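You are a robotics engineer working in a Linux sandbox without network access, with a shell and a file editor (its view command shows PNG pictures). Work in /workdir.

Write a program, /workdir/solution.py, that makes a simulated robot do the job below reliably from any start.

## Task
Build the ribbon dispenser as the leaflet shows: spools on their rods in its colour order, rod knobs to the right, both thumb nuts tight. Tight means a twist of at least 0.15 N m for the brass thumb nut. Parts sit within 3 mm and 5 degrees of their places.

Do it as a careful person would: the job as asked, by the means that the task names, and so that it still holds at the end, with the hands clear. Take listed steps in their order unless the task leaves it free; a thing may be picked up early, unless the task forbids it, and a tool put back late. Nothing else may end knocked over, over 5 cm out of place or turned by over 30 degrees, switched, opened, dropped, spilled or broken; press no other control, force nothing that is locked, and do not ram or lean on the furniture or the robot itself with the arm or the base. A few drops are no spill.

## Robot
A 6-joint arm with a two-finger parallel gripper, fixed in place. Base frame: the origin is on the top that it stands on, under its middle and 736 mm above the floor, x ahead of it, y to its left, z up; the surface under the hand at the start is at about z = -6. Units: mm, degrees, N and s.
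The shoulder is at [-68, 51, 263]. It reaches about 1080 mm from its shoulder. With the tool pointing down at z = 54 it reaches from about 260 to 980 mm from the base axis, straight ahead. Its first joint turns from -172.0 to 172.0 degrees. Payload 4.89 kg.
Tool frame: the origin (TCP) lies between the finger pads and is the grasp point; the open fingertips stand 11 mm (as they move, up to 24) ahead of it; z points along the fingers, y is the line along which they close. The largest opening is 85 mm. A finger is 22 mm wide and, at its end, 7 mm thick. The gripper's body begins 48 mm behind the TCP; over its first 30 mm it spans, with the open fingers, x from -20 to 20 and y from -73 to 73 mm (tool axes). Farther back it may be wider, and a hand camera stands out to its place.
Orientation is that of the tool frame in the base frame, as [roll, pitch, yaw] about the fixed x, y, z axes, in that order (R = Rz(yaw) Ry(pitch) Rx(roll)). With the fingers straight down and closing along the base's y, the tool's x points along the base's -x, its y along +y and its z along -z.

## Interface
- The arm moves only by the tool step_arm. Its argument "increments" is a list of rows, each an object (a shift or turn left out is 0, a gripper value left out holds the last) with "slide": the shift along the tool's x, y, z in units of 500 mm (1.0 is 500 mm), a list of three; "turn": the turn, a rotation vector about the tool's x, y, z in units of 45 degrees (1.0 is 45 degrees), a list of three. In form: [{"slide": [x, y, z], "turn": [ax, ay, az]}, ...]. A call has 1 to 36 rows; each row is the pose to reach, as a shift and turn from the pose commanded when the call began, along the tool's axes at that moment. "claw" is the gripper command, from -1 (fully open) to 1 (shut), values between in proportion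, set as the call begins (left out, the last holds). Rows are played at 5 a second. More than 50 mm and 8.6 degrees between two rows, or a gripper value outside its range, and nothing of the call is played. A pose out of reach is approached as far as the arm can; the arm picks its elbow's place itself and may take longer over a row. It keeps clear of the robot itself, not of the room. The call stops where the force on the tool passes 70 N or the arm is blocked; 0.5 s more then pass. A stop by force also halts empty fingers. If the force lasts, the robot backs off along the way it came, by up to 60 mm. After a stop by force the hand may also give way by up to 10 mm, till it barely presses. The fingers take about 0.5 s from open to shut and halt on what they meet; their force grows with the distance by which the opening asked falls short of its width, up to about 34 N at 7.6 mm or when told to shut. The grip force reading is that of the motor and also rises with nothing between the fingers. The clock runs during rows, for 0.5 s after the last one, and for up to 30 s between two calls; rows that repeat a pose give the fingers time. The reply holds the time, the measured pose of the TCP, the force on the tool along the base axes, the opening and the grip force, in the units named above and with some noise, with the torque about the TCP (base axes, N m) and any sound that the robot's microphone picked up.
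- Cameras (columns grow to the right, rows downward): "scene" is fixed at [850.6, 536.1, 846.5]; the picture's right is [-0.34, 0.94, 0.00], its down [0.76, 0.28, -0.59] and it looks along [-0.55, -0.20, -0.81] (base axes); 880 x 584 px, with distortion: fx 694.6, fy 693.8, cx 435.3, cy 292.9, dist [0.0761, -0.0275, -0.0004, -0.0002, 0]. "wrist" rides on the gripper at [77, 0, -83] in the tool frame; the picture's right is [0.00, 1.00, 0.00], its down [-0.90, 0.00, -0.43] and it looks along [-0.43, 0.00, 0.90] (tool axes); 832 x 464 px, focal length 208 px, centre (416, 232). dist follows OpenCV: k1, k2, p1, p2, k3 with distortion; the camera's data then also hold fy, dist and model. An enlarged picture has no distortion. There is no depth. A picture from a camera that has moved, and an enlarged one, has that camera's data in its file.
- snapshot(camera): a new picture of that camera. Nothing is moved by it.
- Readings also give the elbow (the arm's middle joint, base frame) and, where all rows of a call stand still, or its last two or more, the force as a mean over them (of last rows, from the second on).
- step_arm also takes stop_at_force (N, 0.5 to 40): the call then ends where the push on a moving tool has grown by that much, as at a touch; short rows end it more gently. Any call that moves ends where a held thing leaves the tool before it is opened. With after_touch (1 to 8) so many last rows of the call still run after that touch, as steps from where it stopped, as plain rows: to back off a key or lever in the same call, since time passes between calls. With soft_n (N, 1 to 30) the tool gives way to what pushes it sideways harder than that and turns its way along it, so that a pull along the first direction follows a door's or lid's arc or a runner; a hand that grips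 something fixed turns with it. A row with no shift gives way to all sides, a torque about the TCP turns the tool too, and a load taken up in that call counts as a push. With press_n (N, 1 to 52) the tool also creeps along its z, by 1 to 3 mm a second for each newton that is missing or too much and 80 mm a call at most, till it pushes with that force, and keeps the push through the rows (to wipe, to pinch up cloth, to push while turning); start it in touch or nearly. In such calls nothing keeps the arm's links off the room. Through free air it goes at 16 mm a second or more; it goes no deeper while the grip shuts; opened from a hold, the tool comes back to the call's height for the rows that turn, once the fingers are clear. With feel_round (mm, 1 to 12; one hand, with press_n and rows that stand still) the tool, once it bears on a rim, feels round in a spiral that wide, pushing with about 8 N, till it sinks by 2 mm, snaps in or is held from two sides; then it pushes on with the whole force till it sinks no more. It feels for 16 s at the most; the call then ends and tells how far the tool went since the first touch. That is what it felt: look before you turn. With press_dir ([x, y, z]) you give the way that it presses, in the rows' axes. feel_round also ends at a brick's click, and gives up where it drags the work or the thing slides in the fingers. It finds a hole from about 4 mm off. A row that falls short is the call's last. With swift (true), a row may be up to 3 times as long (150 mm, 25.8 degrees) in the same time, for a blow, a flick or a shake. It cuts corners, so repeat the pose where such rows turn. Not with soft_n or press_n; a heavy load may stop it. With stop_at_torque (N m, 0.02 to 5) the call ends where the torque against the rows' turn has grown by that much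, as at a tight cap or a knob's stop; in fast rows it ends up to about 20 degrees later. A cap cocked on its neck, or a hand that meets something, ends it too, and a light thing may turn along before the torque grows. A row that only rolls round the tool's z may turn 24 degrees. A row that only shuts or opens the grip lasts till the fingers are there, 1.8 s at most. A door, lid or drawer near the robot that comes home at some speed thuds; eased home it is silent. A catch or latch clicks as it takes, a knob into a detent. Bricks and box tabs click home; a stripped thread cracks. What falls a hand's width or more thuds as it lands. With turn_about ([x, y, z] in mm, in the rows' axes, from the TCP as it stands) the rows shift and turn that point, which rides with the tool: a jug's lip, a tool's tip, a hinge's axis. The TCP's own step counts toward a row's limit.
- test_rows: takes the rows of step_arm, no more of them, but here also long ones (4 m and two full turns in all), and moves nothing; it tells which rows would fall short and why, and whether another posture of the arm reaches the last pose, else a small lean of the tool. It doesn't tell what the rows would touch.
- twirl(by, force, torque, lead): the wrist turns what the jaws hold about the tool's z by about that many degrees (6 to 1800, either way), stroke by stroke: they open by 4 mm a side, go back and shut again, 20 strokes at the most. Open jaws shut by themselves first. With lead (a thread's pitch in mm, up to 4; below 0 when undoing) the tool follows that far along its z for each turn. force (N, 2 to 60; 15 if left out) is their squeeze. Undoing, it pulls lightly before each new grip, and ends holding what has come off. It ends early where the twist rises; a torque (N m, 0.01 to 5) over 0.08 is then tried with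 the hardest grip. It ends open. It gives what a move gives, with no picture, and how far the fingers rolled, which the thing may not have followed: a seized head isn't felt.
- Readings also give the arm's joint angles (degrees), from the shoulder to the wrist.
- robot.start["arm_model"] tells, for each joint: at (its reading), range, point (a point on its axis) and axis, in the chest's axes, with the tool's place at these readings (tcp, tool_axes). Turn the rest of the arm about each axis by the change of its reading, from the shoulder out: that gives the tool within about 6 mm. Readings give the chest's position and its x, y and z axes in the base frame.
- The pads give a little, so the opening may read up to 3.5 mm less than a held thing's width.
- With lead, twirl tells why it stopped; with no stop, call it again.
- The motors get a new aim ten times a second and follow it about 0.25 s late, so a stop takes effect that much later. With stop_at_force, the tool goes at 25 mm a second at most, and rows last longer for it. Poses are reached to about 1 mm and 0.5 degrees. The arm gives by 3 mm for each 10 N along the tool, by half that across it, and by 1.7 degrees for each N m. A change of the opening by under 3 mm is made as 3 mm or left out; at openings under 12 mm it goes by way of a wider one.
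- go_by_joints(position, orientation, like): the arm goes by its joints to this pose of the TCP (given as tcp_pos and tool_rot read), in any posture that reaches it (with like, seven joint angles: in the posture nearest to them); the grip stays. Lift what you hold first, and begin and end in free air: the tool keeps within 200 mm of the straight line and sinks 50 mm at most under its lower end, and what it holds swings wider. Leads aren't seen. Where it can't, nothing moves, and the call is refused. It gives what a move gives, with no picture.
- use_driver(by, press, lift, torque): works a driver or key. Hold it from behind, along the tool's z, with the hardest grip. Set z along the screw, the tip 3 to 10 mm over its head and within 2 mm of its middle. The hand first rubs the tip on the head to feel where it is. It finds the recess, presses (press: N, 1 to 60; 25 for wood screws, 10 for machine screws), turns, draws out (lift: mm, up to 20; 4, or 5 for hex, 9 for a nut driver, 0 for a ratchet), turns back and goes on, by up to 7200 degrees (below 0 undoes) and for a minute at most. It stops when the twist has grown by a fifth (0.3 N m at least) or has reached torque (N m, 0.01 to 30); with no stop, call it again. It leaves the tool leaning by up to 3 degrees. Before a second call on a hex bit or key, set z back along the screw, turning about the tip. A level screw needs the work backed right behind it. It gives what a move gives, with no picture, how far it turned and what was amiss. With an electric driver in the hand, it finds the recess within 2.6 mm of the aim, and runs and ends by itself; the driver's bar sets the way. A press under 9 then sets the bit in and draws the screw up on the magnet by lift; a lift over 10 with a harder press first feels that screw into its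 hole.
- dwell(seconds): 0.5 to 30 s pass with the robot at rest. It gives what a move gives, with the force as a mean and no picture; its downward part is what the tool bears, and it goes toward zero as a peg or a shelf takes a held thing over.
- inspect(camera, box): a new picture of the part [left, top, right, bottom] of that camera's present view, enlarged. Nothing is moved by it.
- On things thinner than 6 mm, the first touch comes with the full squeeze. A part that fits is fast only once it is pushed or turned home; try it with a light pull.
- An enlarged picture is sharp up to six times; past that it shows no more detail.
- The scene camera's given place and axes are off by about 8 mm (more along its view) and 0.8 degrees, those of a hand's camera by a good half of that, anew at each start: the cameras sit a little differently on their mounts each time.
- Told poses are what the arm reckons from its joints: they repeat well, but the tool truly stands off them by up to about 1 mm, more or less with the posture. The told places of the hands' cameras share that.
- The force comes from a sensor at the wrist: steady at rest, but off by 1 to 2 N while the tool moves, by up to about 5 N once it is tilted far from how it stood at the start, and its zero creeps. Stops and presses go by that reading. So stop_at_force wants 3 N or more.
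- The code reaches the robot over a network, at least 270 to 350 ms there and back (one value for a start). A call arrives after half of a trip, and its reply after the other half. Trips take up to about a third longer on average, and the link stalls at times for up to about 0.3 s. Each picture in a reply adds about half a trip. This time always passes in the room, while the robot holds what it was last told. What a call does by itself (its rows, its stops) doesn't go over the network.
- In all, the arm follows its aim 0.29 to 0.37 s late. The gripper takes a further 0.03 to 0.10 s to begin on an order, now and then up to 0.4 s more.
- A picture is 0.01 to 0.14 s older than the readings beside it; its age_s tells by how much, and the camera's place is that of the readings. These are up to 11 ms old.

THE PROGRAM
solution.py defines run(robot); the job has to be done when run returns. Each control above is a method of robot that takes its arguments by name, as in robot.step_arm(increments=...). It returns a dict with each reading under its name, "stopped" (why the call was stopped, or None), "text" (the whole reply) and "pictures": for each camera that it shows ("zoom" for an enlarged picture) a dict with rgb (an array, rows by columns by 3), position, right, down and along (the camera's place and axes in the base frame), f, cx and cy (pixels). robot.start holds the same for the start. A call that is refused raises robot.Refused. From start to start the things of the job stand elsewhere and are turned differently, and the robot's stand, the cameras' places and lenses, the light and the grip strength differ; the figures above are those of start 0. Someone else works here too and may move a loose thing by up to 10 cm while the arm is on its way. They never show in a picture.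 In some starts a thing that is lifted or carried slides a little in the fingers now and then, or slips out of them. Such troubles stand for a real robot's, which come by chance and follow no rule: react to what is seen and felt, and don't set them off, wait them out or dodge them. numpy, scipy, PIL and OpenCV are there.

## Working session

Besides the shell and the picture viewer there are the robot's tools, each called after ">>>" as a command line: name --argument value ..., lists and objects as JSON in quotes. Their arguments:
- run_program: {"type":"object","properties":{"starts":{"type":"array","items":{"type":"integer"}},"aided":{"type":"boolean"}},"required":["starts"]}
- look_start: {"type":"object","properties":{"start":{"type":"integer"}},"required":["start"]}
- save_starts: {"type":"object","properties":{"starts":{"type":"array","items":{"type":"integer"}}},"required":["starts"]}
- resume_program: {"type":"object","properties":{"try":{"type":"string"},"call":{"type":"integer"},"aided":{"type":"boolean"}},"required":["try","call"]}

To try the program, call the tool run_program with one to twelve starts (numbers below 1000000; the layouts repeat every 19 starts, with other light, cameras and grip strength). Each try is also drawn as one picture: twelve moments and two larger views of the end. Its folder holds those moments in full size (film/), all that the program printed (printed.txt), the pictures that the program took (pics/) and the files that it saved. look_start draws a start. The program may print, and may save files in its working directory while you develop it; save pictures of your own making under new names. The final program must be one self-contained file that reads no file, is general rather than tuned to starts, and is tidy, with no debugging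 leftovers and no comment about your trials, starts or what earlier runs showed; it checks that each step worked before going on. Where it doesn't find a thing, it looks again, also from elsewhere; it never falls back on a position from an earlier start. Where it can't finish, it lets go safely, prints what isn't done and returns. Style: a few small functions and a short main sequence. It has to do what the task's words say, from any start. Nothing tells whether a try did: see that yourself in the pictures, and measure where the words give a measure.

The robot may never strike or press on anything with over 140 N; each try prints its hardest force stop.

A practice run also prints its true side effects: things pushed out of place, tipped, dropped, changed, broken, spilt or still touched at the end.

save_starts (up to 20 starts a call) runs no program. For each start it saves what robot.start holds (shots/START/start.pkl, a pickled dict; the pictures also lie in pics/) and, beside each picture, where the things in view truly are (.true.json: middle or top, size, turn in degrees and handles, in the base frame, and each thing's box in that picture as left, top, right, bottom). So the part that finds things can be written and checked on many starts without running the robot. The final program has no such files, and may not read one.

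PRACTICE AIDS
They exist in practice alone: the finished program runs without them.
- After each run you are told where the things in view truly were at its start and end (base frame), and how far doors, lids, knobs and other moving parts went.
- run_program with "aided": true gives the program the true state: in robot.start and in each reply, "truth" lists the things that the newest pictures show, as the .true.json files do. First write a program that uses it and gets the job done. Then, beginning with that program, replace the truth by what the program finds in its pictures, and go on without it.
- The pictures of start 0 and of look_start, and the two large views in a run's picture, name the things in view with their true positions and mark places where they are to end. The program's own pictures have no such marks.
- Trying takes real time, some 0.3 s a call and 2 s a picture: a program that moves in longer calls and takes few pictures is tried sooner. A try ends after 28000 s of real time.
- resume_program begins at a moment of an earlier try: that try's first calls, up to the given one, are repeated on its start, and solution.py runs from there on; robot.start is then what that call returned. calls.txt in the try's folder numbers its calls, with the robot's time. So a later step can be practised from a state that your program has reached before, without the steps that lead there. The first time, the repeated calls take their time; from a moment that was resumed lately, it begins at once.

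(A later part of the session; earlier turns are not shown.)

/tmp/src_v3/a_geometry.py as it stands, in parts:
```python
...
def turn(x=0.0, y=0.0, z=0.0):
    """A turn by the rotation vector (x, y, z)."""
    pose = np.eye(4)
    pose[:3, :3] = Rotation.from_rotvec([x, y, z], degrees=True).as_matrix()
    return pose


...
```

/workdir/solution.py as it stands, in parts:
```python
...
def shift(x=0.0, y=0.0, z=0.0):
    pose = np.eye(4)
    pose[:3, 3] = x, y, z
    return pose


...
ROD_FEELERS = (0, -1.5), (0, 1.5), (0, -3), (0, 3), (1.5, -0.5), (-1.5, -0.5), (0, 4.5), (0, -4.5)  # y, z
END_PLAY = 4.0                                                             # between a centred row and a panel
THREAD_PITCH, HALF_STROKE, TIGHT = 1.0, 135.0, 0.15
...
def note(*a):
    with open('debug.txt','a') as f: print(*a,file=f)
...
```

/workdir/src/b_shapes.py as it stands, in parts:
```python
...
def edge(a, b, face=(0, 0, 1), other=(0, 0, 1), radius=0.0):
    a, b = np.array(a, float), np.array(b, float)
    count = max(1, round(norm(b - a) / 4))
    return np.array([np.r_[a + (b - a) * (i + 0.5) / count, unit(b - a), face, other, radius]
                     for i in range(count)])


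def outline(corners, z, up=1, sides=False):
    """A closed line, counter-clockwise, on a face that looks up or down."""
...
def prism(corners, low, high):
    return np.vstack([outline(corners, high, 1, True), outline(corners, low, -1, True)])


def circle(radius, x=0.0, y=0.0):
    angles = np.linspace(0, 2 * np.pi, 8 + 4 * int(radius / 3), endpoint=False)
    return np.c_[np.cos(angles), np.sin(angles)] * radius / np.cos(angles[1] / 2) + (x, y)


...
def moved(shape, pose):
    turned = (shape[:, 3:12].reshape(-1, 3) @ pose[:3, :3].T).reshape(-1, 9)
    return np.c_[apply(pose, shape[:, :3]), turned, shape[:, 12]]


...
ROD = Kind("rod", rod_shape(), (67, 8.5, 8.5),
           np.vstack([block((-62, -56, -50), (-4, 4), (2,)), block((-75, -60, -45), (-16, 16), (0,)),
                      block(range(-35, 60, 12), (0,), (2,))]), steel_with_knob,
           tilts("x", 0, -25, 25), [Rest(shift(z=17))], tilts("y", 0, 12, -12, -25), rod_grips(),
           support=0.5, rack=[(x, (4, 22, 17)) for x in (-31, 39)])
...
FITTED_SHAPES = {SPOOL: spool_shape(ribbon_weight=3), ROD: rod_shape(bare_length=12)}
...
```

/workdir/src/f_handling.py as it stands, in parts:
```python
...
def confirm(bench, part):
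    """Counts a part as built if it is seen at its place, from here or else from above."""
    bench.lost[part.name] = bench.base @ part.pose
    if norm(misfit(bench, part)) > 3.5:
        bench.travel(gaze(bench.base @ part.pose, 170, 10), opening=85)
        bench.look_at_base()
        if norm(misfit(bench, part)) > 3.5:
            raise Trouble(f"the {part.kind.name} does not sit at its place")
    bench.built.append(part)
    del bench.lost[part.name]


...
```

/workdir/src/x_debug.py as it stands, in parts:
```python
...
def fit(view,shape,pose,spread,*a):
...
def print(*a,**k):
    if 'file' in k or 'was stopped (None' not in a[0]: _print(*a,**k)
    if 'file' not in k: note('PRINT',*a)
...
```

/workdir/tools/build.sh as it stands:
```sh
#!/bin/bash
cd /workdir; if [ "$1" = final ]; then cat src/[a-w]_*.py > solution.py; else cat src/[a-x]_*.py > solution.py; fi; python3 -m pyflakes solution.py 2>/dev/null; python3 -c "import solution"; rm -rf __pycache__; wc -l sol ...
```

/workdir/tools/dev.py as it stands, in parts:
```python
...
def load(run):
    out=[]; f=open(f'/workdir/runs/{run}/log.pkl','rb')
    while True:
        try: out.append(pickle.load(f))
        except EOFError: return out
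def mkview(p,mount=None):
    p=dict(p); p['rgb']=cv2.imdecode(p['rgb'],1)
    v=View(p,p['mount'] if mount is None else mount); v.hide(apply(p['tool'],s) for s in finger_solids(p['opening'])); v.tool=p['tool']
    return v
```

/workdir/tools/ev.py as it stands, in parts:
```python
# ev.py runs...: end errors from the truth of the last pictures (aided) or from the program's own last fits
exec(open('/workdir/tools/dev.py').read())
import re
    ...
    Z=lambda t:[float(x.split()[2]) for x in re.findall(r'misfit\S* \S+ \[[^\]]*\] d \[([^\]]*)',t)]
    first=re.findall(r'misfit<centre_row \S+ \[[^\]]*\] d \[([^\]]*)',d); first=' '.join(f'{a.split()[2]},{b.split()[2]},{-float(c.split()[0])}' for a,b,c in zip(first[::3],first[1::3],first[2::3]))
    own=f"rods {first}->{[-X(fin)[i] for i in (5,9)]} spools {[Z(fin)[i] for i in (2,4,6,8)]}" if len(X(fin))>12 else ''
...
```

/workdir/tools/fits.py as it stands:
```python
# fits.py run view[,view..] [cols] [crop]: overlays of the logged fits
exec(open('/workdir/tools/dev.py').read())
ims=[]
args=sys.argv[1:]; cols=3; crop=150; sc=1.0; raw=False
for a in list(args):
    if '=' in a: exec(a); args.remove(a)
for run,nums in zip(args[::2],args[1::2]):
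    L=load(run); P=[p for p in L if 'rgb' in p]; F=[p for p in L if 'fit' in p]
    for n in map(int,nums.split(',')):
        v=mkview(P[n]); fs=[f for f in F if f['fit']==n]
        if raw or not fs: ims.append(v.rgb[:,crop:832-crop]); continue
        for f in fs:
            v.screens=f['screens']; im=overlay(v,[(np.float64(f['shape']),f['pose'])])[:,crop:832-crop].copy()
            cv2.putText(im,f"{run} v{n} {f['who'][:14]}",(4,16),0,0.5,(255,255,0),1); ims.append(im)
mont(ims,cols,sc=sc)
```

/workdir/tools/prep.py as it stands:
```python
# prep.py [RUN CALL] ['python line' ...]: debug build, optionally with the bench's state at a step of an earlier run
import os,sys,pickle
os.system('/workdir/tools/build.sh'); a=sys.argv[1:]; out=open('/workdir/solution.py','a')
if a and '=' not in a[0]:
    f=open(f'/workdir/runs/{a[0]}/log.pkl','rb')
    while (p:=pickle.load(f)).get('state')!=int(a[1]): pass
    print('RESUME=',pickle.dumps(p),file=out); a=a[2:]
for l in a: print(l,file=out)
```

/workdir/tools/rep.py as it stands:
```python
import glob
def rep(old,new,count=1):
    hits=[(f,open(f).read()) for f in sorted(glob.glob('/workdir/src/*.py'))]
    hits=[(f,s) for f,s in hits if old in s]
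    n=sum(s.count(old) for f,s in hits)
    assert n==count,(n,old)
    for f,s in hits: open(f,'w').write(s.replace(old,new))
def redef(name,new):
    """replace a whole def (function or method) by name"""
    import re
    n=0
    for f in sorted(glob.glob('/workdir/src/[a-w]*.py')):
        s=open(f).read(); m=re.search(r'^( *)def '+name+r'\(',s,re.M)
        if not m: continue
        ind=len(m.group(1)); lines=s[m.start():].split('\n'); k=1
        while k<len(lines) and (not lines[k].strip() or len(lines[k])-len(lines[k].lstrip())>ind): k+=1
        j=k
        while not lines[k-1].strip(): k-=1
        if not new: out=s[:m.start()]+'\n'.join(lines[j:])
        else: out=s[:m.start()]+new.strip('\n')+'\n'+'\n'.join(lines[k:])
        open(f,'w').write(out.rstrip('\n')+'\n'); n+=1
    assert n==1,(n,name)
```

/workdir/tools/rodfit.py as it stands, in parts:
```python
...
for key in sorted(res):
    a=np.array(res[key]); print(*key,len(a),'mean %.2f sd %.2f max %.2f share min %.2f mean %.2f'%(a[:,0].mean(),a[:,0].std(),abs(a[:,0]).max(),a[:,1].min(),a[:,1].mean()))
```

>>> run_program --starts '[1007,1027,1048,1068,1088,1108,1129,1149]'

```text
start 1007: the program ran to its end; ended at 1203 s after 601 calls; force stops 0; side effects: none; picture: runs/043_start1007/film.png
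truly, at the start (base frame, mm): green side panel middle [134.0, 359.0, 30.0], turned 42.0 degrees; green side panel middle [174.0, 396.0, 30.0], turned 42.0 degrees; spool rod middle [394.0, 585.0, 15.0], turned -138.0 degrees; spool rod middle [434.0, 622.0, 15.0], turned -138.0 degrees; pink ribbon spool middle [192.0, 251.0, 9.0], turned 42.0 degrees; red ribbon spool middle [546.0, 553.0, 9.0], turned 42.0 degrees; yellow ribbon spool middle [529.0, 423.0, 9.0], turned 42.0 degrees; teal ribbon spool middle [338.0, 204.0, 9.0], turned -118.0 degrees; purple ribbon spool middle [476.0, 489.0, 9.0], turned 42.0 degrees; blue ribbon spool middle [255.0, 315.0, 9.0], turned 42.0 degrees; guide bar middle [473.0, 663.0, 15.0], turned 132.0 degrees; brass thumb nut middle [358.0, 281.0, 6.0], turned 78.0 degrees; brass thumb nut middle [398.0, 350.0, 6.0], turned -116.0 degrees; dispenser base middle [322.0, 450.0, 23.0], turned 42.0 degrees; cream work board middle [339.0, 432.0, 3.0], turned 42.0 degrees; leaflet middle [100.0, 621.0, 125.0], turned 38.0 degrees
truly, at the end (base frame, mm): green side panel middle [280.0, 435.0, 36.0], turned 42.0 degrees; green side panel middle [340.0, 490.0, 36.0], turned 42.0 degrees; spool rod middle [294.0, 488.0, 51.0], turned -48.0 degrees; spool rod middle [334.0, 443.0, 51.0], turned -47.0 degrees; pink ribbon spool middle [314.0, 425.0, 49.0], turned 132.0 degrees; red ribbon spool middle [331.0, 440.0, 49.0], turned 132.0 degrees; yellow ribbon spool middle [347.0, 455.0, 49.0], turned 132.0 degrees; teal ribbon spool middle [273.0, 469.0, 49.0], turned -48.0 degrees; purple ribbon spool middle [290.0, 485.0, 49.0], turned -48.0 degrees; blue ribbon spool middle [307.0, 500.0, 49.0], turned 132.0 degrees; guide bar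 middle [368.0, 398.0, 32.0], turned 43.0 degrees; brass thumb nut middle [406.0, 432.0, 44.0], turned 69.0 degrees; brass thumb nut middle [332.0, 365.0, 44.0], turned -104.0 degrees; dispenser base middle [322.0, 450.0, 23.0], turned 42.0 degrees; cream work board middle [339.0, 432.0, 3.0], turned 42.0 degrees; leaflet middle [100.0, 621.0, 125.0], turned 38.0 degrees
The dispenser is built.

start 1027: the program ran to its end; ended at 1201 s after 596 calls; force stops 0; side effects: none; picture: runs/043_start1027/film.png
truly, at the start (base frame, mm): green side panel middle [91.0, 360.0, 31.0], turned 48.0 degrees; green side panel middle [128.0, 401.0, 31.0], turned 48.0 degrees; spool rod middle [328.0, 610.0, 17.0], turned -132.0 degrees; spool rod middle [365.0, 651.0, 17.0], turned -132.0 degrees; pink ribbon spool middle [160.0, 258.0, 11.0], turned 48.0 degrees; red ribbon spool middle [482.0, 594.0, 11.0], turned 48.0 degrees; yellow ribbon spool middle [479.0, 462.0, 11.0], turned 48.0 degrees; teal ribbon spool middle [249.0, 245.0, 11.0], turned -18.0 degrees; purple ribbon spool middle [419.0, 523.0, 11.0], turned 48.0 degrees; blue ribbon spool middle [217.0, 328.0, 11.0], turned 48.0 degrees; guide bar middle [399.0, 695.0, 16.0], turned 138.0 degrees; brass thumb nut middle [338.0, 312.0, 7.0], turned -66.0 degrees; brass thumb nut middle [410.0, 425.0, 7.0], turned -107.0 degrees; leaflet middle [100.0, 713.0, 126.0], turned 47.0 degrees; orange t-shirt middle [-200.0, 190.0, 24.0], its own corners (two of the hem, then the upper outer ends) [[-187.0, 225.0, 0.0], [-208.0, 207.0, -5.0], [-302.0, 204.0, -5.0], [-106.0, 143.0, -5.0]], the middle of its top edge [-216.0, 146.0, -5.0], 21% lying open; dispenser base middle [270.0, 469.0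, 25.0], turned 48.0 degrees
truly, at the end (base frame, mm): green side panel middle [228.0, 450.0, 37.0], turned 47.0 degrees; green side panel middle [283.0, 510.0, 37.0], turned 47.0 degrees; spool rod middle [281.0, 463.0, 53.0], turned -43.0 degrees; spool rod middle [237.0, 504.0, 53.0], turned -43.0 degrees; pink ribbon spool middle [263.0, 443.0, 51.0], turned 137.0 degrees; red ribbon spool middle [278.0, 459.0, 51.0], turned 137.0 degrees; yellow ribbon spool middle [293.0, 475.0, 51.0], turned 137.0 degrees; teal ribbon spool middle [217.0, 484.0, 51.0], turned -43.0 degrees; purple ribbon spool middle [233.0, 500.0, 51.0], turned -43.0 degrees; blue ribbon spool middle [248.0, 517.0, 51.0], turned 137.0 degrees; guide bar middle [319.0, 421.0, 34.0], turned -132.0 degrees; brass thumb nut middle [353.0, 458.0, 46.0], turned -83.0 degrees; brass thumb nut middle [286.0, 384.0, 46.0], turned -123.0 degrees; dispenser base middle [268.0, 469.0, 25.0], turned 47.0 degrees; cream work board middle [288.0, 452.0, 5.0], turned 48.0 degrees; leaflet middle [100.0, 713.0, 126.0], turned 47.0 degrees
The dispenser is built.

start 1048: the program ran to its end; ended at 1271 s after 603 calls; force stops 0; side effects: none; picture: runs/043_start1048/film.png
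truly, at the start (base frame, mm): green side panel middle [330.0, 178.0, 37.0], turned 3.0 degrees; green side panel middle [385.0, 181.0, 37.0], turned 3.0 degrees; spool rod middle [674.0, 186.0, 22.0], turned -177.0 degrees; spool rod middle [729.0, 188.0, 22.0], turned -177.0 degrees; pink ribbon spool middle [305.0, 57.0, 16.0], turned 3.0 degrees; red ribbon spool middle [771.0, 64.0, 16.0], turned 3.0 degrees; yellow ribbon spool middle [675.0, -25.0, 16.0], turned 3.0 degrees; teal ribbon spool middle [404.0, -55.0, 16.0], turned 42.0 degrees; purple ribbon spool middle [676.0, 60.0, 16.0], turned 3.0 degrees; blue ribbon spool middle [384.0, 77.0, 16.0], turned 168.0 degrees; guide bar middle [784.0, 195.0, 22.0], turned 93.0 degrees; brass thumb nut middle [504.0, -13.0, 13.0], turned -156.0 degrees; brass thumb nut middle [593.0, 12.0, 13.0], turned 175.0 degrees
truly, at the end (base frame, mm): green side panel middle [491.0, 143.0, 43.0], turned 2.0 degrees; green side panel middle [572.0, 146.0, 43.0], turned 2.0 degrees; spool rod middle [536.0, 176.0, 58.0], turned -88.0 degrees; spool rod middle [539.0, 115.0, 58.0], turned -88.0 degrees; pink ribbon spool middle [511.0, 114.0, 56.0], turned 92.0 degrees; red ribbon spool middle [533.0, 115.0, 56.0], turned 92.0 degrees; yellow ribbon spool middle [555.0, 116.0, 56.0], turned 92.0 degrees; teal ribbon spool middle [508.0, 175.0, 56.0], turned -88.0 degrees; purple ribbon spool middle [531.0, 176.0, 56.0], turned -88.0 degrees; blue ribbon spool middle [553.0, 177.0, 56.0], turned 92.0 degrees; guide bar middle [536.0, 58.0, 39.0], turned -177.0 degrees; brass thumb nut middle [585.0, 60.0, 51.0], turned -170.0 degrees; brass thumb nut middle [485.0, 56.0, 51.0], turned -179.0 degrees; dispenser base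 middle [532.0, 128.0, 30.0], turned 2.0 degrees; cream work board middle [534.0, 103.0, 10.0], turned 3.0 degrees; leaflet middle [474.0, 399.0, 132.0], turned 5.0 degrees
right nut: a move was stopped (stopped in row 15: the held thing left the tool; the commanded pose is now the measured one).
The dispenser is built.

start 1068: the program ran to its end; ended at 1180 s after 602 calls; force stops 0; side effects: none; picture: runs/043_start1068/film.png
truly, at the start (base frame, mm): green side panel middle [304.0, 226.0, 36.0], turned 7.0 degrees; green side panel middle [359.0, 232.0, 36.0], turned 7.0 degrees; spool rod middle [647.0, 257.0, 21.0], turned -173.0 degrees; spool rod middle [702.0, 263.0, 21.0], turned -173.0 degrees; pink ribbon spool middle [288.0, 103.0, 16.0], turned 7.0 degrees; red ribbon spool middle [752.0, 142.0, 16.0], turned 7.0 degrees; yellow ribbon spool middle [633.0, 38.0, 16.0], turned 18.0 degrees; teal ribbon spool middle [385.0, -18.0, 16.0], turned -174.0 degrees; purple ribbon spool middle [658.0, 131.0, 16.0], turned 7.0 degrees; blue ribbon spool middle [371.0, 82.0, 16.0], turned -86.0 degrees; guide bar middle [757.0, 274.0, 21.0], turned 97.0 degrees; brass thumb nut middle [451.0, 13.0, 12.0], turned -100.0 degrees; brass thumb nut middle [498.0, 52.0, 12.0], turned 127.0 degrees; dispenser base middle [510.0, 189.0, 30.0], turned 7.0 degrees; cream work board middle [513.0, 165.0, 10.0], turned 7.0 degrees; leaflet middle [348.0, 439.0, 131.0], turned 9.0 degrees
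truly, at the end (base frame, mm): green side panel middle [467.0, 202.0, 42.0], turned 6.0 degrees; green side panel middle [548.0, 211.0, 42.0], turned 6.0 degrees; spool rod middle [508.0, 237.0, 57.0], turned -84.0 degrees; spool rod middle [516.0, 177.0, 57.0], turned -83.0 degrees; pink ribbon spool middle [489.0, 174.0, 56.0], turned 96.0 degrees; red ribbon spool middle [511.0, 177.0, 56.0], turned 96.0 degrees; yellow ribbon spool middle [533.0, 179.0, 56.0], turned 96.0 degrees; teal ribbon spool middle [482.0, 235.0, 56.0], turned -84.0 degrees; purple ribbon spool middle [504.0, 237.0, 56.0], turned -84.0 degrees; blue ribbon spool middle [527.0, 240.0, 56.0], turned 96.0 degrees; guide bar middle [516.0, 121.0, 39.0], turned 6.0 degrees; brass thumb nut middle [567.0, 126.0, 51.0], turned -106.0 degrees; brass thumb nut middle [467.0, 115.0, 51.0], turned 118.0 degrees; dispenser base middle [509.0, 190.0, 30.0], turned 6.0 degrees; cream work board middle [513.0, 165.0, 10.0], turned 7.0 degrees; leaflet middle [348.0, 439.0, 131.0], turned 9.0 degrees
The dispenser is built.

start 1088: the program ran to its end; ended at 1215 s after 600 calls; force stops 0; side effects: none; picture: runs/043_start1088/film.png
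truly, at the start (base frame, mm): green side panel middle [82.0, 374.0, 33.0], turned 48.0 degrees; green side panel middle [119.0, 415.0, 33.0], turned 48.0 degrees; spool rod middle [319.0, 624.0, 19.0], turned -132.0 degrees; spool rod middle [356.0, 664.0, 19.0], turned -132.0 degrees; pink ribbon spool middle [151.0, 271.0, 13.0], turned 48.0 degrees; red ribbon spool middle [458.0, 597.0, 13.0], turned 99.0 degrees; yellow ribbon spool middle [470.0, 475.0, 13.0], turned 48.0 degrees; teal ribbon spool middle [333.0, 267.0, 12.0], turned 37.0 degrees; purple ribbon spool middle [410.0, 536.0, 13.0], turned 48.0 degrees; blue ribbon spool middle [207.0, 342.0, 13.0], turned 48.0 degrees; guide bar middle [390.0, 708.0, 18.0], turned 138.0 degrees; brass thumb nut middle [289.0, 334.0, 9.0], turned -144.0 degrees; brass thumb nut middle [354.0, 388.0, 9.0], turned -178.0 degrees; dispenser base middle [260.0, 482.0, 27.0], turned 48.0 degrees; cream work board middle [279.0, 466.0, 7.0], turned 48.0 degrees
truly, at the end (base frame, mm): green side panel middle [220.0, 463.0, 39.0], turned 48.0 degrees; green side panel middle [274.0, 523.0, 39.0], turned 47.0 degrees; spool rod middle [228.0, 518.0, 55.0], turned -42.0 degrees; spool rod middle [272.0, 477.0, 55.0], turned -42.0 degrees; pink ribbon spool middle [254.0, 457.0, 53.0], turned 138.0 degrees; red ribbon spool middle [269.0, 473.0, 53.0], turned 138.0 degrees; yellow ribbon spool middle [283.0, 489.0, 53.0], turned 138.0 degrees; teal ribbon spool middle [209.0, 498.0, 53.0], turned -42.0 degrees; purple ribbon spool middle [224.0, 514.0, 53.0], turned -42.0 degrees; blue ribbon spool middle [239.0, 530.0, 53.0], turned 138.0 degrees; guide bar middle [310.0, 434.0, 36.0], turned -133.0 degrees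; brass thumb nut middle [345.0, 471.0, 48.0], turned -120.0 degrees; brass thumb nut middle [277.0, 398.0, 48.0], turned -178.0 degrees; dispenser base middle [259.0, 482.0, 27.0], turned 47.0 degrees; cream work board middle [278.0, 466.0, 7.0], turned 48.0 degrees; leaflet middle [15.0, 648.0, 128.0], turned 43.0 degrees
The dispenser is built.

start 1108: the program ran to its end; ended at 1179 s after 602 calls; force stops 0; side effects: none; picture: runs/043_start1108/film.png
truly, at the start (base frame, mm): green side panel middle [318.0, 206.0, 37.0], turned 7.0 degrees; green side panel middle [372.0, 212.0, 37.0], turned 7.0 degrees; spool rod middle [661.0, 238.0, 22.0], turned -173.0 degrees; spool rod middle [715.0, 244.0, 22.0], turned -173.0 degrees; pink ribbon spool middle [302.0, 83.0, 16.0], turned 7.0 degrees; red ribbon spool middle [756.0, 103.0, 16.0], turned -110.0 degrees; yellow ribbon spool middle [676.0, 27.0, 16.0], turned 7.0 degrees; teal ribbon spool middle [380.0, -36.0, 16.0], turned 148.0 degrees; purple ribbon spool middle [671.0, 112.0, 16.0], turned 7.0 degrees; blue ribbon spool middle [388.0, 59.0, 16.0], turned 120.0 degrees; guide bar middle [770.0, 255.0, 22.0], turned 97.0 degrees; brass thumb nut middle [506.0, 17.0, 13.0], turned 7.0 degrees; brass thumb nut middle [576.0, 25.0, 13.0], turned 7.0 degrees; leaflet middle [493.0, 454.0, 132.0], turned 10.0 degrees; dispenser base middle [523.0, 170.0, 30.0], turned 7.0 degrees; cream work board middle [526.0, 145.0, 10.0], turned 7.0 degrees
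truly, at the end (base frame, mm): green side panel middle [480.0, 183.0, 43.0], turned 7.0 degrees; green side panel middle [561.0, 192.0, 43.0], turned 7.0 degrees; spool rod middle [522.0, 217.0, 58.0], turned -84.0 degrees; spool rod middle [529.0, 159.0, 58.0], turned -84.0 degrees; pink ribbon spool middle [502.0, 156.0, 57.0], turned 96.0 degrees; red ribbon spool middle [524.0, 158.0, 57.0], turned -84.0 degrees; yellow ribbon spool middle [546.0, 161.0, 57.0], turned 96.0 degrees; teal ribbon spool middle [495.0, 214.0, 57.0], turned -84.0 degrees; purple ribbon spool middle [517.0, 217.0, 57.0], turned 96.0 degrees; blue ribbon spool middle [539.0, 219.0, 57.0], turned -84.0 degrees; guide bar middle [531.0, 101.0, 40.0], turned 6.0 degrees; brass thumb nut middle [481.0, 95.0, 52.0], turned -4.0 degrees; brass thumb nut middle [581.0, 107.0, 52.0], turned 0.0 degrees; dispenser base middle [523.0, 170.0, 30.0], turned 7.0 degrees; cream work board middle [526.0, 145.0, 10.0], turned 7.0 degrees; leaflet middle [493.0, 454.0, 132.0], turned 10.0 degrees
The dispenser is built.

start 1129: the program ran to its end; ended at 1225 s after 619 calls; force stops 0; side effects: none; picture: runs/043_start1129/film.png
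truly, at the start (base frame, mm): green side panel middle [347.0, 197.0, 30.0], turned 1.0 degrees; green side panel middle [402.0, 198.0, 30.0], turned 1.0 degrees; spool rod middle [692.0, 194.0, 15.0], turned -179.0 degrees; spool rod middle [747.0, 196.0, 15.0], turned -179.0 degrees; pink ribbon spool middle [320.0, 76.0, 9.0], turned 1.0 degrees; red ribbon spool middle [785.0, 70.0, 9.0], turned 1.0 degrees; yellow ribbon spool middle [687.0, -17.0, 9.0], turned 1.0 degrees; teal ribbon spool middle [413.0, -44.0, 9.0], turned 161.0 degrees; purple ribbon spool middle [690.0, 68.0, 9.0], turned 1.0 degrees; blue ribbon spool middle [399.0, 40.0, 9.0], turned 62.0 degrees; guide bar middle [802.0, 201.0, 15.0], turned 91.0 degrees; brass thumb nut middle [493.0, -11.0, 6.0], turned -99.0 degrees; brass thumb nut middle [586.0, -9.0, 6.0], turned 1.0 degrees; dispenser base middle [548.0, 141.0, 23.0], turned 1.0 degrees; cream work board middle [549.0, 116.0, 3.0], turned 1.0 degrees; leaflet middle [659.0, 408.0, 125.0], turned 2.0 degrees
truly, at the end (base frame, mm): green side panel middle [507.0, 158.0, 36.0], turned 1.0 degrees; green side panel middle [588.0, 159.0, 36.0], turned 0.0 degrees; spool rod middle [552.0, 188.0, 51.0], turned -90.0 degrees; spool rod middle [553.0, 128.0, 51.0], turned -89.0 degrees; pink ribbon spool middle [526.0, 127.0, 49.0], turned -89.0 degrees; red ribbon spool middle [548.0, 127.0, 49.0], turned 91.0 degrees; yellow ribbon spool middle [570.0, 128.0, 49.0], turned 91.0 degrees; teal ribbon spool middle [525.0, 188.0, 49.0], turned 90.0 degrees; purple ribbon spool middle [547.0, 188.0, 49.0], turned -90.0 degrees; blue ribbon spool middle [570.0, 189.0, 49.0], turned -90.0 degrees; guide bar middle [548.0, 71.0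, 32.0], turned 0.0 degrees; brass thumb nut middle [599.0, 71.0, 44.0], turned -110.0 degrees; brass thumb nut middle [499.0, 70.0, 44.0], turned -13.0 degrees; dispenser base middle [548.0, 141.0, 23.0], turned 1.0 degrees; cream work board middle [549.0, 116.0, 3.0], turned 1.0 degrees; leaflet middle [659.0, 408.0, 125.0], turned 2.0 degrees
guide bar: a move was stopped (stopped in row 7: the held thing left the tool; the commanded pose is now the measured one).
The dispenser is built.

start 1149: the program ran to its end; ended at 1336 s after 659 calls; force stops 0; side effects: none; picture: runs/043_start1149/film.png
truly, at the start (base frame, mm): green side panel middle [66.0, 375.0, 32.0], turned 52.0 degrees; green side panel middle [100.0, 418.0, 32.0], turned 52.0 degrees; spool rod middle [286.0, 639.0, 18.0], turned -128.0 degrees; spool rod middle [321.0, 682.0, 18.0], turned -128.0 degrees; pink ribbon spool middle [141.0, 277.0, 12.0], turned 52.0 degrees; red ribbon spool middle [441.0, 632.0, 12.0], turned 52.0 degrees; yellow ribbon spool middle [446.0, 501.0, 12.0], turned 52.0 degrees; teal ribbon spool middle [299.0, 242.0, 10.0], turned -171.0 degrees; purple ribbon spool middle [383.0, 557.0, 12.0], turned 52.0 degrees; blue ribbon spool middle [176.0, 343.0, 12.0], turned 128.0 degrees; guide bar middle [352.0, 728.0, 17.0], turned 142.0 degrees; brass thumb nut middle [312.0, 398.0, 8.0], turned -21.0 degrees; brass thumb nut middle [376.0, 428.0, 8.0], turned 52.0 degrees
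truly, at the end (base frame, mm): green side panel middle [198.0, 473.0, 38.0], turned 52.0 degrees; green side panel middle [248.0, 537.0, 38.0], turned 51.0 degrees; spool rod middle [203.0, 527.0, 54.0], turned -39.0 degrees; spool rod middle [249.0, 490.0, 54.0], turned -39.0 degrees; pink ribbon spool middle [233.0, 469.0, 52.0], turned 141.0 degrees; red ribbon spool middle [246.0, 486.0, 52.0], turned 141.0 degrees; yellow ribbon spool middle [260.0, 504.0, 52.0], turned 141.0 degrees; teal ribbon spool middle [186.0, 506.0, 52.0], turned 141.0 degrees; purple ribbon spool middle [200.0, 524.0, 52.0], turned 141.0 degrees; blue ribbon spool middle [214.0, 541.0, 52.0], turned 141.0 degrees; guide bar middle [291.0, 450.0, 35.0], turned -129.0 degrees; brass thumb nut middle [261.0, 412.0, 47.0], turned -8.0 degrees; brass thumb nut middle [323.0, 490.0, 47.0], turned 45.0 degrees; dispenser base middle [237.0, 494.0, 26.0], turned 52.0 degrees; cream work board middle [256.0, 479.0, 6.0], turned 52.0 degrees; leaflet middle [33.0, 692.0, 127.0], turned 47.0 degrees
guide bar: a move was stopped (stopped in row 10: the held thing left the tool; the commanded pose is now the measured one).
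The dispenser is built.
```

```bash
cd /workdir; python3 tools/ev.py runs/043_* | cut -c1-260; for r in 039_start132 039_start401 043_start1129 043_start1149 043_start1007; do echo "== $r"; grep -A12 "PICK bar" runs/$r/debug.txt | head -11 | tr -s ' ' | cut -c1-170; grep TIGHT runs/$r/debug.txt | head -1; done
```

```text
043_start1007  rods -0.,1.6,0.2 -0.1,1.3,0.2 -0.,2.5,0.2 -0.,0.7,0.2 -0.1,1.4,0.2->[0.7, -0.6] spools [0.8, -1.0, 1.3, -1.4] | tight 0.30 0.30 | min misfit 0.53 | feel 0
043_start1027  rods -0.,2.4,0.2 -0.1,2.5,0.1 -0.,1.4,0.1 -0.,1.6,0.1 -0.,0.9,0.2 -0.,1.5,0.1->[-0.3, -0.4] spools [0.8, -1.3, 1.5, -1.4] | tight 0.31 0.30 | min misfit 0.68 | feel 1
043_start1048  rods -0.,1.8,0.1 -0.1,1.7,0.1 -0.1,1.6,0.2 -0.1,1.8,0.1->[0.9, 1.1] spools [1.6, -0.6, 1.7, -1.1] | tight 0.29 0.31 | min misfit 0.75 | feel 1
043_start1068  rods -0.,2.3,0.1 -0.,1.2,0.1 -0.,2.4,0.1 -0.,1.8,0.1 -0.1,1.5,0.2 -0.,1.7,0.2->[-0.4, 0.4] spools [1.8, -0.3, 1.9, -0.7] | tight 0.38 0.34 | min misfit 0.67 | feel 2
043_start1088  rods -0.1,1.3,0.1 -0.1,2.,0.1 -0.1,1.3,0.2 -0.1,1.5,0.2 -0.1,1.3,0.2->[0.2, -0.1] spools [1.6, -1.1, 1.4, -1.4] | tight 0.30 0.30 | min misfit 0.72 | feel 2
043_start1108  rods 0.,2.2,0.2 0.,1.7,0.1 -0.,1.4,0.2 -0.,2.8,0.2 0.,0.8,0.2 -0.,1.4,0.2->[-1.7, -1.5] spools [0.6, -1.4, 1.0, -1.5] | tight 0.29 0.31 | min misfit 0.62 | feel 1
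043_start1129  rods -0.,1.6,0.2 -0.1,1.6,0.2 -0.,2.4,0.2 -0.,1.2,0.2 -0.,1.5,0.2->[-2.2, -0.3] spools [1.0, -0.7, 1.5, -1.3] | tight 0.33 0.30 | min misfit 0.64 | feel 0
043_start1149  rods -0.1,1.8,0.2 -0.1,2.2,0.2 -0.1,1.3,0.2 -0.1,2.3,0.2 -0.1,1.1,0.2 -0.1,1.2,0.2->[-0.1, -0.3] spools [1.2, -0.7, 1.6, -1.3] | tight 0.32 0.32 | min misfit 0.44 | feel 1
== 039_start132
 PICK bar grip 0 [255.4 54.3 37.5] [310.6 -0. 0. 0. ]
 #381 t790 travel<hover_over [256.2 54.6 93.3] F [0.2 0.4 1.3] Tz 0.01 op 33.5 
 FIT v98 hover_over<pick 1.00 [255.2 54.1 16.5] d [-0.2 0.2 0. 0. 0. 0.1] 
 #383 t792 pick<pick [255.5 53.5 87.5] F [ 0. -0.1 1.2] Tz 0.02 op 33.5 
 #384 t795 move_exactly<pick [254.8 54.2 37.6] F [0.1 0.3 1.8] Tz 0.02 op 33.5 
 #385 t797 grip<pick [255. 54.3 37.9] F [ 0.1 -0.2 3. ] Tz 0.02 op 20.0 
 FIT v99 pick<pick 0.98 [254.8 54.4 16.2] d [-0.4 -0.1 -0.3 -0.1 -0.1 0.2] 
 #388 t800 carry<fit_bar [232.8 23.3 50.3] F [-0.3 0.1 1.2] Tz 0.01 op 0.0 STOP stopped in row 5: the held thing left the tool; the commanded pose is now the measured one
PRINT guide bar: a move was stopped (stopped in row 5: the held thing left the tool; the commanded pose is now the measured one).
 #389 t802 grip<release [232.9 23.2 50.4] F [-0.1 -0.1 1.4] Tz 0.01 op 8.1 
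 #390 t804 release<let_go [232.7 23.3 110.4] F [0.3 0.3 1.1] Tz 0.0 op 8.1 
  TIGHT 0.33 zero -0.01 21.9
== 039_start401
 PICK bar grip 0 [255.1 54.1 37.5] [133.3 0. -0. 0. ]
 #382 t753 travel<hover_over [255.4 54.2 92.5] F [-0.3 -0.7 0.9] Tz 0.02 op 33.7 
 FIT v100 hover_over<pick 0.84 [255.8 54.1 16.5] d [ 0. -0.7 0. 0. 0. -0.1] 
 #384 t755 pick<pick [255.5 54.3 87.5] F [-0.6 -0. 0.8] Tz 0.02 op 33.7 
 #385 t759 move_exactly<pick [255.8 54.1 37. ] F [ 0.5 -0.2 1.7] Tz 0.02 op 33.7 
 #386 t760 grip<pick [255.8 54.1 37.1] F [ 0.9 -0.5 1.2] Tz 0.01 op 20.0 
 FIT v101 pick<pick 0.99 [255.7 54.4 16.7] d [ 0.2 0.1 0.2 -0. -0.5 0.5] 
 #389 t764 carry<fit_bar [197.3 -26. 53.3] F [ 0.1 -0.4 0.2] Tz 0.0 op 0.0 STOP stopped in row 10: the held thing left the tool; the commanded pose is now the measured on
PRINT guide bar: a move was stopped (stopped in row 10: the held thing left the tool; the commanded pose is now the measured one).
 #390 t766 grip<release [197.4 -26. 53.5] F [-0.1 -0.2 0.2] Tz 0.0 op 7.9 
 #391 t768 release<let_go [197.1 -25.9 113.1] F [ 0.7 -0.3 0.3] Tz 0.01 op 7.9 
  TIGHT 0.31 zero 0.01 28.0
== 043_start1129
 PICK bar grip 0 [254.5 55.4 37.5] [271. -0. 0. 0.]
 #382 t762 travel<hover_over [254.6 55.8 92.4] F [0.1 0.2 0.6] Tz 0.01 op 34.4 
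 FIT v96 hover_over<pick 1.00 [255.1 55.6 16.5] d [ 0.2 -0.6 0. 0. 0. 0.1] 
 #384 t764 pick<pick [254.6 55.9 87.1] F [ 0.3 -0.4 0.6] Tz 0.03 op 34.4 
 #385 t767 move_exactly<pick [255.3 55.9 37.5] F [0. 0. 0.7] Tz 0.02 op 34.4 
 #386 t769 grip<pick [255.3 55.9 37.7] F [-0.2 0.8 1.5] Tz 0.02 op 20.0 
 FIT v97 pick<pick 0.98 [255.2 55.2 16.7] d [ 0.4 -0. 0.2 -0.1 -0.4 0. ] 
 #389 t772 carry<fit_bar [219.9 7.4 53.4] F [0.3 0.6 0.2] Tz -0.01 op 0.0 STOP stopped in row 7: the held thing left the tool; the commanded pose is now the measured one
PRINT guide bar: a move was stopped (stopped in row 7: the held thing left the tool; the commanded pose is now the measured one).
 #390 t773 grip<release [219.9 7.3 53.4] F [0.5 0.7 0.1] Tz 0.0 op 7.9 
 #391 t776 release<let_go [219.5 7.1 113.8] F [ 0.2 0.2 -0.1] Tz -0.02 op 7.9 
  TIGHT 0.33 zero 0.01 31.3
== 043_start1149
 PICK bar grip 0 [255.3 55.3 37.5] [141.7 0. -0. 0. ]
 #409 t824 travel<hover_over [255.9 55.2 92.3] F [-0. 0.5 0.3] Tz 0.0 op 33.5 
 FIT v102 hover_over<pick 0.90 [255.3 54.7 16.5] d [-0.6 -0. 0. 0. 0. -0.2] 
 #411 t826 pick<pick [255.5 54.1 87.1] F [-0.3 0.7 0.2] Tz -0.02 op 33.5 
 #412 t829 move_exactly<pick [255.6 54.7 37.7] F [-0.6 0.7 0.3] Tz 0.0 op 33.5 
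 #413 t831 grip<pick [255.6 54.7 38. ] F [-0.8 0.4 0.5] Tz -0.01 op 19.9 
 FIT v103 pick<pick 0.94 [255.5 54.8 16.8] d [ 0.1 0.1 0.3 -0. -0. 0.2] 
 #416 t835 carry<fit_bar [194.9 -27.5 54.7] F [ 0.2 0.8 -0.6] Tz 0.01 op 0.0 STOP stopped in row 10: the held thing left the tool; the commanded pose is now the measured 
PRINT guide bar: a move was stopped (stopped in row 10: the held thing left the tool; the commanded pose is now the measured one).
 #417 t836 grip<release [195. -27.6 54.7] F [ 0.2 0.9 -0.6] Tz 0.0 op 8.2 
 #418 t839 release<let_go [195. -28.1 114.6] F [-0.5 0.1 -0.9] Tz -0.03 op 8.2 
  TIGHT 0.32 zero 0.0 22.6
== 043_start1007
 PICK bar grip 0 [255.6 54.5 37.5] [312.5 -0. 0. 0. ]
 #381 t767 travel<hover_over [255.7 54.4 92.5] F [ 0.2 -0.3 1. ] Tz 0.01 op 33.5 
 FIT v100 hover_over<pick 1.00 [255.3 54.9 16.5] d [0.4 0.3 0. 0. 0. 0.1] 
 #383 t769 pick<pick [255. 54.9 87.5] F [ 0.7 -0.3 0.4] Tz 0.0 op 33.5 
 #384 t773 move_exactly<pick [255.4 55.2 37.5] F [ 0.1 -0.1 0.6] Tz 0.0 op 33.5 
 #385 t774 grip<pick [255.4 55.2 37.6] F [ 0.2 -0.6 1.1] Tz 0.01 op 20.0 
 FIT v101 pick<pick 0.94 [255.5 54.5 16.4] d [ 0.4 0.2 -0.1 0. -0.2 0.2] 
 #388 t781 carry<fit_bar [ 120.6 -130.2 65.8] F [-0.3 -0.2 -0.2] Tz -0.01 op 20.0 
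 FIT v102 look_at_held<carry 0.74 [ 120.1 -130.7 44.7] d [ 0. -0.2 0. 0. 0. 0. ] 
 FIT v102 look_at_held<carry 0.95 [ 120.5 -130.7 45.5] d [-0.5 -0.3 -0.8 0. 0.1 -0. ] 
 #391 t786 carry<fit_bar [ -0.1 -69.7 82.7] F [ 0.5 -0.3 0.4] Tz 0.01 op 20.0 
  TIGHT 0.30 zero 0.0 20.9
```

```bash
cd /workdir && grep -H "left the tool" runs/0[2-4]*/debug.txt | grep -v PRINT | sed 's/runs.//;s/.debug.txt://' | tr -s ' ' | sed 's/F \[.*op/op/; s/the held thing.*//' | cut -c1-140; grep -h TIGHT runs/043*/debug.txt | xargs
```

```text
022_start12 #174 t338 travel<carry [-147.6 -60.1 149.8] opped in row 20: 
022_start12 #198 t384 carry<fit_spool [-100.8 -71.4 87.7] opped in row 6: 
033_start0 #402 t850 carry<fit_spool [-49.2 -92.8 100.9] opped in row 12: 
033_start10 #401 t868 carry<fit_spool [ -35.4 -119. 75.8] opped in row 14: 
033_start10 #653 t1391 carry<fit_bar [ 120.6 -124.5 64.9] opped in row 8: 
039_start132 #388 t800 carry<fit_bar [232.8 23.3 50.3] opped in row 5: 
039_start401 #389 t764 carry<fit_bar [197.3 -26. 53.3] opped in row 10: 
040_start321 #518 t1300 roll<screw_down [-53. -68.4 64.2] opped in row 4: 
043_start1048 #501 t1054 carry<fit_nut [ 49. -69.9 90. ] opped in row 15: 
043_start1129 #389 t772 carry<fit_bar [219.9 7.4 53.4] opped in row 7: 
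043_start1149 #416 t835 carry<fit_bar [194.9 -27.5 54.7] opped in row 10: 
TIGHT 0.30 zero 0.0 20.9 TIGHT 0.30 zero 0.01 20.5 TIGHT 0.31 zero 0.02 25.5 TIGHT 0.30 zero 0.01 25.8 TIGHT 0.29 zero 0.02 19.7 TIGHT 0.31 zero 0.01 20.0 TIGHT 0.38 zero -0.01 28.7 TIGHT 0.34 zero -0.02 29.0 TIGHT 0.30 zero 0.02 24.0 TIGHT 0.30 zero 0.01 23.7 TIGHT 0.29 zero 0.0 25.9 TIGHT 0.31 zero 0.0 25.8 TIGHT 0.33 zero 0.01 31.3 TIGHT 0.30 zero 0.01 31.6 TIGHT 0.32 zero 0.0 22.6 TIGHT 0.32 zero -0.01 22.4
```

```bash
cd /workdir && python3 tools/fits.py 039_start132 102,103 039_start401 104,105 raw=True cols=2 crop=0; for r in 043_start1129 043_start1149 043_start1048; do grep "EXAMINE\|PICK bar" runs/$r/debug.txt | tr -s ' ' | cut -c1-100; done
```

```text
 PICK bar grip 0 [254.5 55.4 37.5] [271. -0. 0. 0.]
 EXAMINE v99 bar [238. 38. 16.] h79 [ 0. -0. 1.] true
 PICK bar grip 0 [237.8 38.4 36.7] [259.7 0.3 -1.1 0. ]
 PICK bar grip 0 [255.3 55.3 37.5] [141.7 0. -0. 0. ]
 EXAMINE v105 bar [215. 5. 18.] h124 [0.2 0. 1. ] true
 PICK bar grip 1 [232.8 -21.6 32.4] [175.8 0.7 11.9 0. ]
 PICK bar grip 0 [140. -50. 25.5] [186.6 0. 0. 0. ]
 PICK bar grip 0 [254.9 54.4 37.5] [93.1 0. -0. 0. ]
 EXAMINE v114 nut [ 50. -70. 52.] h-142 [0. 0. 1.] true
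```

View /tmp/m.png

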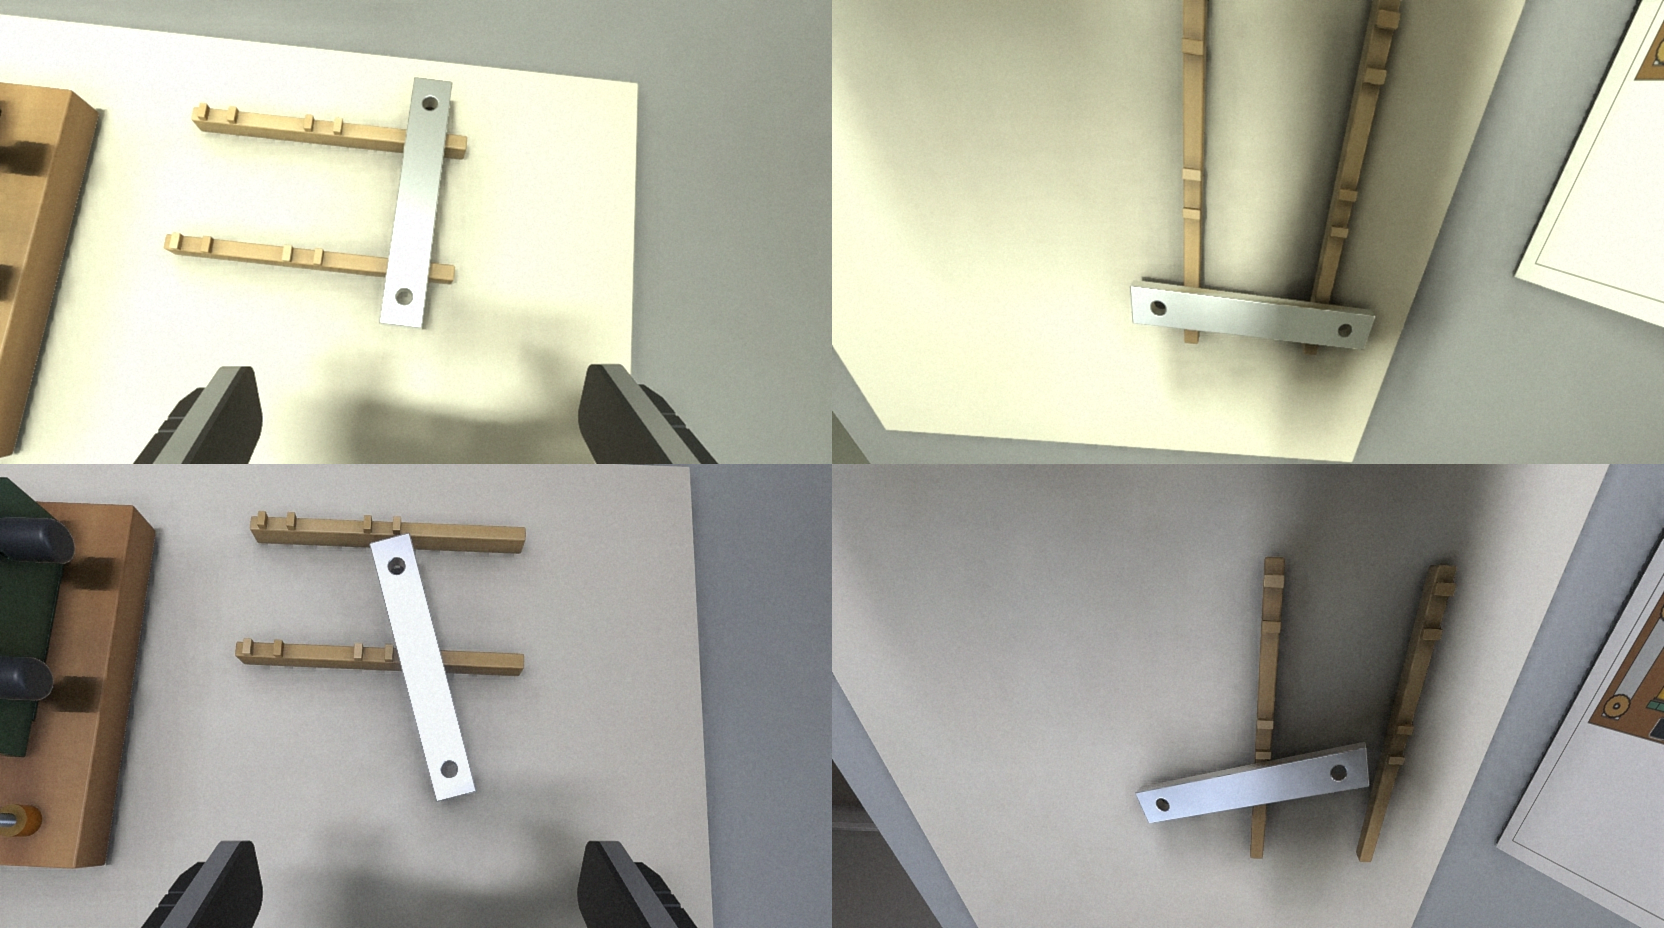

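```bash
cd /workdir && cat > tools/rodfit2.py <<'E'
exec(open('/workdir/tools/dev.py').read())
def rs(a,b,r,w=1):
    both = (0, 0, 1), (0, 0, -1)
    shaft = [edge((-42, 0, 0), (-30, 0, 0), *both, radius) for radius in (5, -5)]
    knob = [edge((-64, 0, 0), (-48, 0, 0), *both, radius) for radius in (8.3, -8.3)]
    ends = np.vstack([prism(circle(r), a, b), *[outline(circle(2.3), 67, 1, True)] * 3])
    return np.vstack([*shaft, *knob * 3, *[moved(ends, turn(y=90))]*w])
VAR={'new':FITTED_SHAPES[ROD],'n2':rs(-66.5,-46.5,7.4),'n4':rs(-66.8,-46.4,7.4),'n5':rs(-66.6,-46.6,7.8)}
res={}
for run in sys.argv[1:]:
    run=run.rstrip('/').split('/')[-1]
    L=load(run); P=[p for p in L if 'rgb' in p]; F=[p for p in L if 'fit' in p]; base=None; last={}
    for f in F:
        if f['who'].startswith('look_at_base'): base=f['pose']
        if not f['who'].startswith('misfit') or len(f['shape']) not in(len(ROD.shape),len(VAR['new'])) or 'confirm' in f['who']: continue
        p=P[f['fit']]; v=mkview(p); v.screens=f['screens']; pose=f['prior']; row=(inv(base)@pose)[1,3]>0
        for k,s in VAR.items():
            sh,seen=fit(v,s,pose,(6,1,0.3,0.7,0.7,0.7)); x=(inv(base)@seen)[0,3]
            if 'centre' in f['who'] and k=='new': last[row]=x
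            if row in last: res.setdefault((f['who'][7:],k),[]).append((x-last[row],sh))
for key in sorted(res):
    a=np.array(res[key]); print(*key,len(a),'mean %.2f sd %.2f max %.2f share min %.2f mean %.2f'%(a[:,0].mean(),a[:,0].std(),abs(a[:,0]).max(),a[:,1].min(),a[:,1].mean()))
E
python3 tools/rodfit2.py runs/039_* runs/043_* runs/038_*
sed -i "s/first=' '.join(f'{a.split()\[2\]},{b.split()\[2\]},{-float(c.split()\[0\])}' for a,b,c in/first=' '.join(f'{a.split()[2]},{b.split()[2]},{-float(c.split()[0])}' for c,a,b in/" tools/ev.py; python3 tools/ev.py runs/043_* | cut -d'|' -f1; grep STEP runs/043_start1007/debug.txt | xargs
```

```text
centre_row n2 96 mean 0.26 sd 0.19 max 0.71 share min 0.65 mean 0.85
centre_row n4 96 mean -0.02 sd 0.17 max 0.46 share min 0.65 mean 0.84
centre_row n5 96 mean 0.10 sd 0.20 max 0.76 share min 0.60 mean 0.83
centre_row new 96 mean 0.00 sd 0.00 max 0.00 share min 0.70 mean 0.84
inspect_work n2 38 mean -0.04 sd 0.37 max 1.24 share min 0.46 mean 0.74
inspect_work n4 38 mean -0.34 sd 0.62 max 2.00 share min 0.49 mean 0.72
inspect_work n5 38 mean -0.32 sd 0.49 max 1.86 share min 0.59 mean 0.74
inspect_work new 38 mean -0.22 sd 0.62 max 1.84 share min 0.44 mean 0.70
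043_start1007  rods 1.6,-1.1,-0.9 1.3,-1.3,-0.3 2.5,-1.,-0.4 0.7,-1.1,-0.6 1.4,-1.3,-0.2->[0.7, -0.6] spools [0.8, -1.0, 1.3, -1.4] 
043_start1027  rods 2.4,-0.6,-2.0 2.5,-0.7,-0.3 1.4,-1.6,-0.8 1.6,-1.2,-0.6 0.9,-0.9,-0.6 1.5,-1.1,-0.5->[-0.3, -0.4] spools [0.8, -1.3, 1.5, -1.4] 
043_start1048  rods 1.8,-0.9,0.2 1.7,-0.9,0.7 1.6,-0.5,0.9 1.8,-0.9,0.7->[0.9, 1.1] spools [1.6, -0.6, 1.7, -1.1] 
043_start1068  rods 2.3,-0.3,-0.2 1.2,-1.4,-1.3 2.4,-0.4,-1.2 1.8,-0.7,0.1 1.5,-0.2,-0.6 1.7,-0.7,0.1->[-0.4, 0.4] spools [1.8, -0.3, 1.9, -0.7] 
043_start1088  rods 1.3,-1.2,-0.2 2.,-0.5,0.7 1.3,-1.4,-0.2 1.5,-0.9,0.0 1.3,-1.4,-0.3->[0.2, -0.1] spools [1.6, -1.1, 1.4, -1.4] 
043_start1108  rods 2.2,-0.4,0.3 1.7,-0.8,-0.1 1.4,-1.3,0.2 2.8,0.6,1.5 0.8,-1.3,-0.5 1.4,-1.2,0.3->[-1.7, -1.5] spools [0.6, -1.4, 1.0, -1.5] 
043_start1129  rods 1.6,-1.,-0.7 1.6,-1.2,-0.2 2.4,0.6,0.8 1.2,-0.5,-0.6 1.5,-1.2,-0.3->[-2.2, -0.3] spools [1.0, -0.7, 1.5, -1.3] 
043_start1149  rods 1.8,-0.9,0.2 2.2,-0.5,0.9 1.3,-1.3,0.1 2.3,0.6,1.4 1.1,-0.8,0.2 1.2,-1.5,-0.2->[-0.1, -0.3] spools [1.2, -0.7, 1.6, -1.3] 
STEP get_bearings 0 call None STEP fit_panel 40.5 0 call 22 STEP fit_panel -40.5 1 call 41 STEP fit_spool teal 47 2 call 61 STEP fit_spool purple 47 3 call 100 STEP fit_spool blue 47 4 call 139 STEP fit_rod 47 5 call 179 STEP fit_spool pink -13 6 call 213 STEP fit_spool red -13 7 call 254 STEP fit_spool yellow -13 8 call 293 STEP fit_rod -13 9 call 334 STEP fit_bar 10 call 371 STEP fit_nut 11 call 399 STEP fit_nut 12 call 475 STEP inspect_work 13 call 582
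```

```bash
cd /workdir && python3 - <<'E'
exec(open('tools/rep.py').read())
rep('END_PLAY = 4.0 ','END_PLAY = 3.6 ')
E
python3 tools/prep.py && cat >> solution.py <<'E'
SHIFTS={0:(70,-50,25),1:(-45,30,12),3:(30,-45,-20),5:(50,20,15),7:(-12,-8,4),10:(20,-60,-30),11:(-40,10,40)}
_take=take
def take(bench,*a):
    _take(bench,*a); s=SHIFTS.pop(len(bench.built),None)
    if s: note('INJECT base belief',s); bench.base=bench.base@shift(*s[:2])@turn(z=s[2])
E
python3 -c "print([s%19 for s in (2005,2025,2045,2065,2085)])"
```

```text
1576 solution.py
[10, 11, 12, 13, 14]
```

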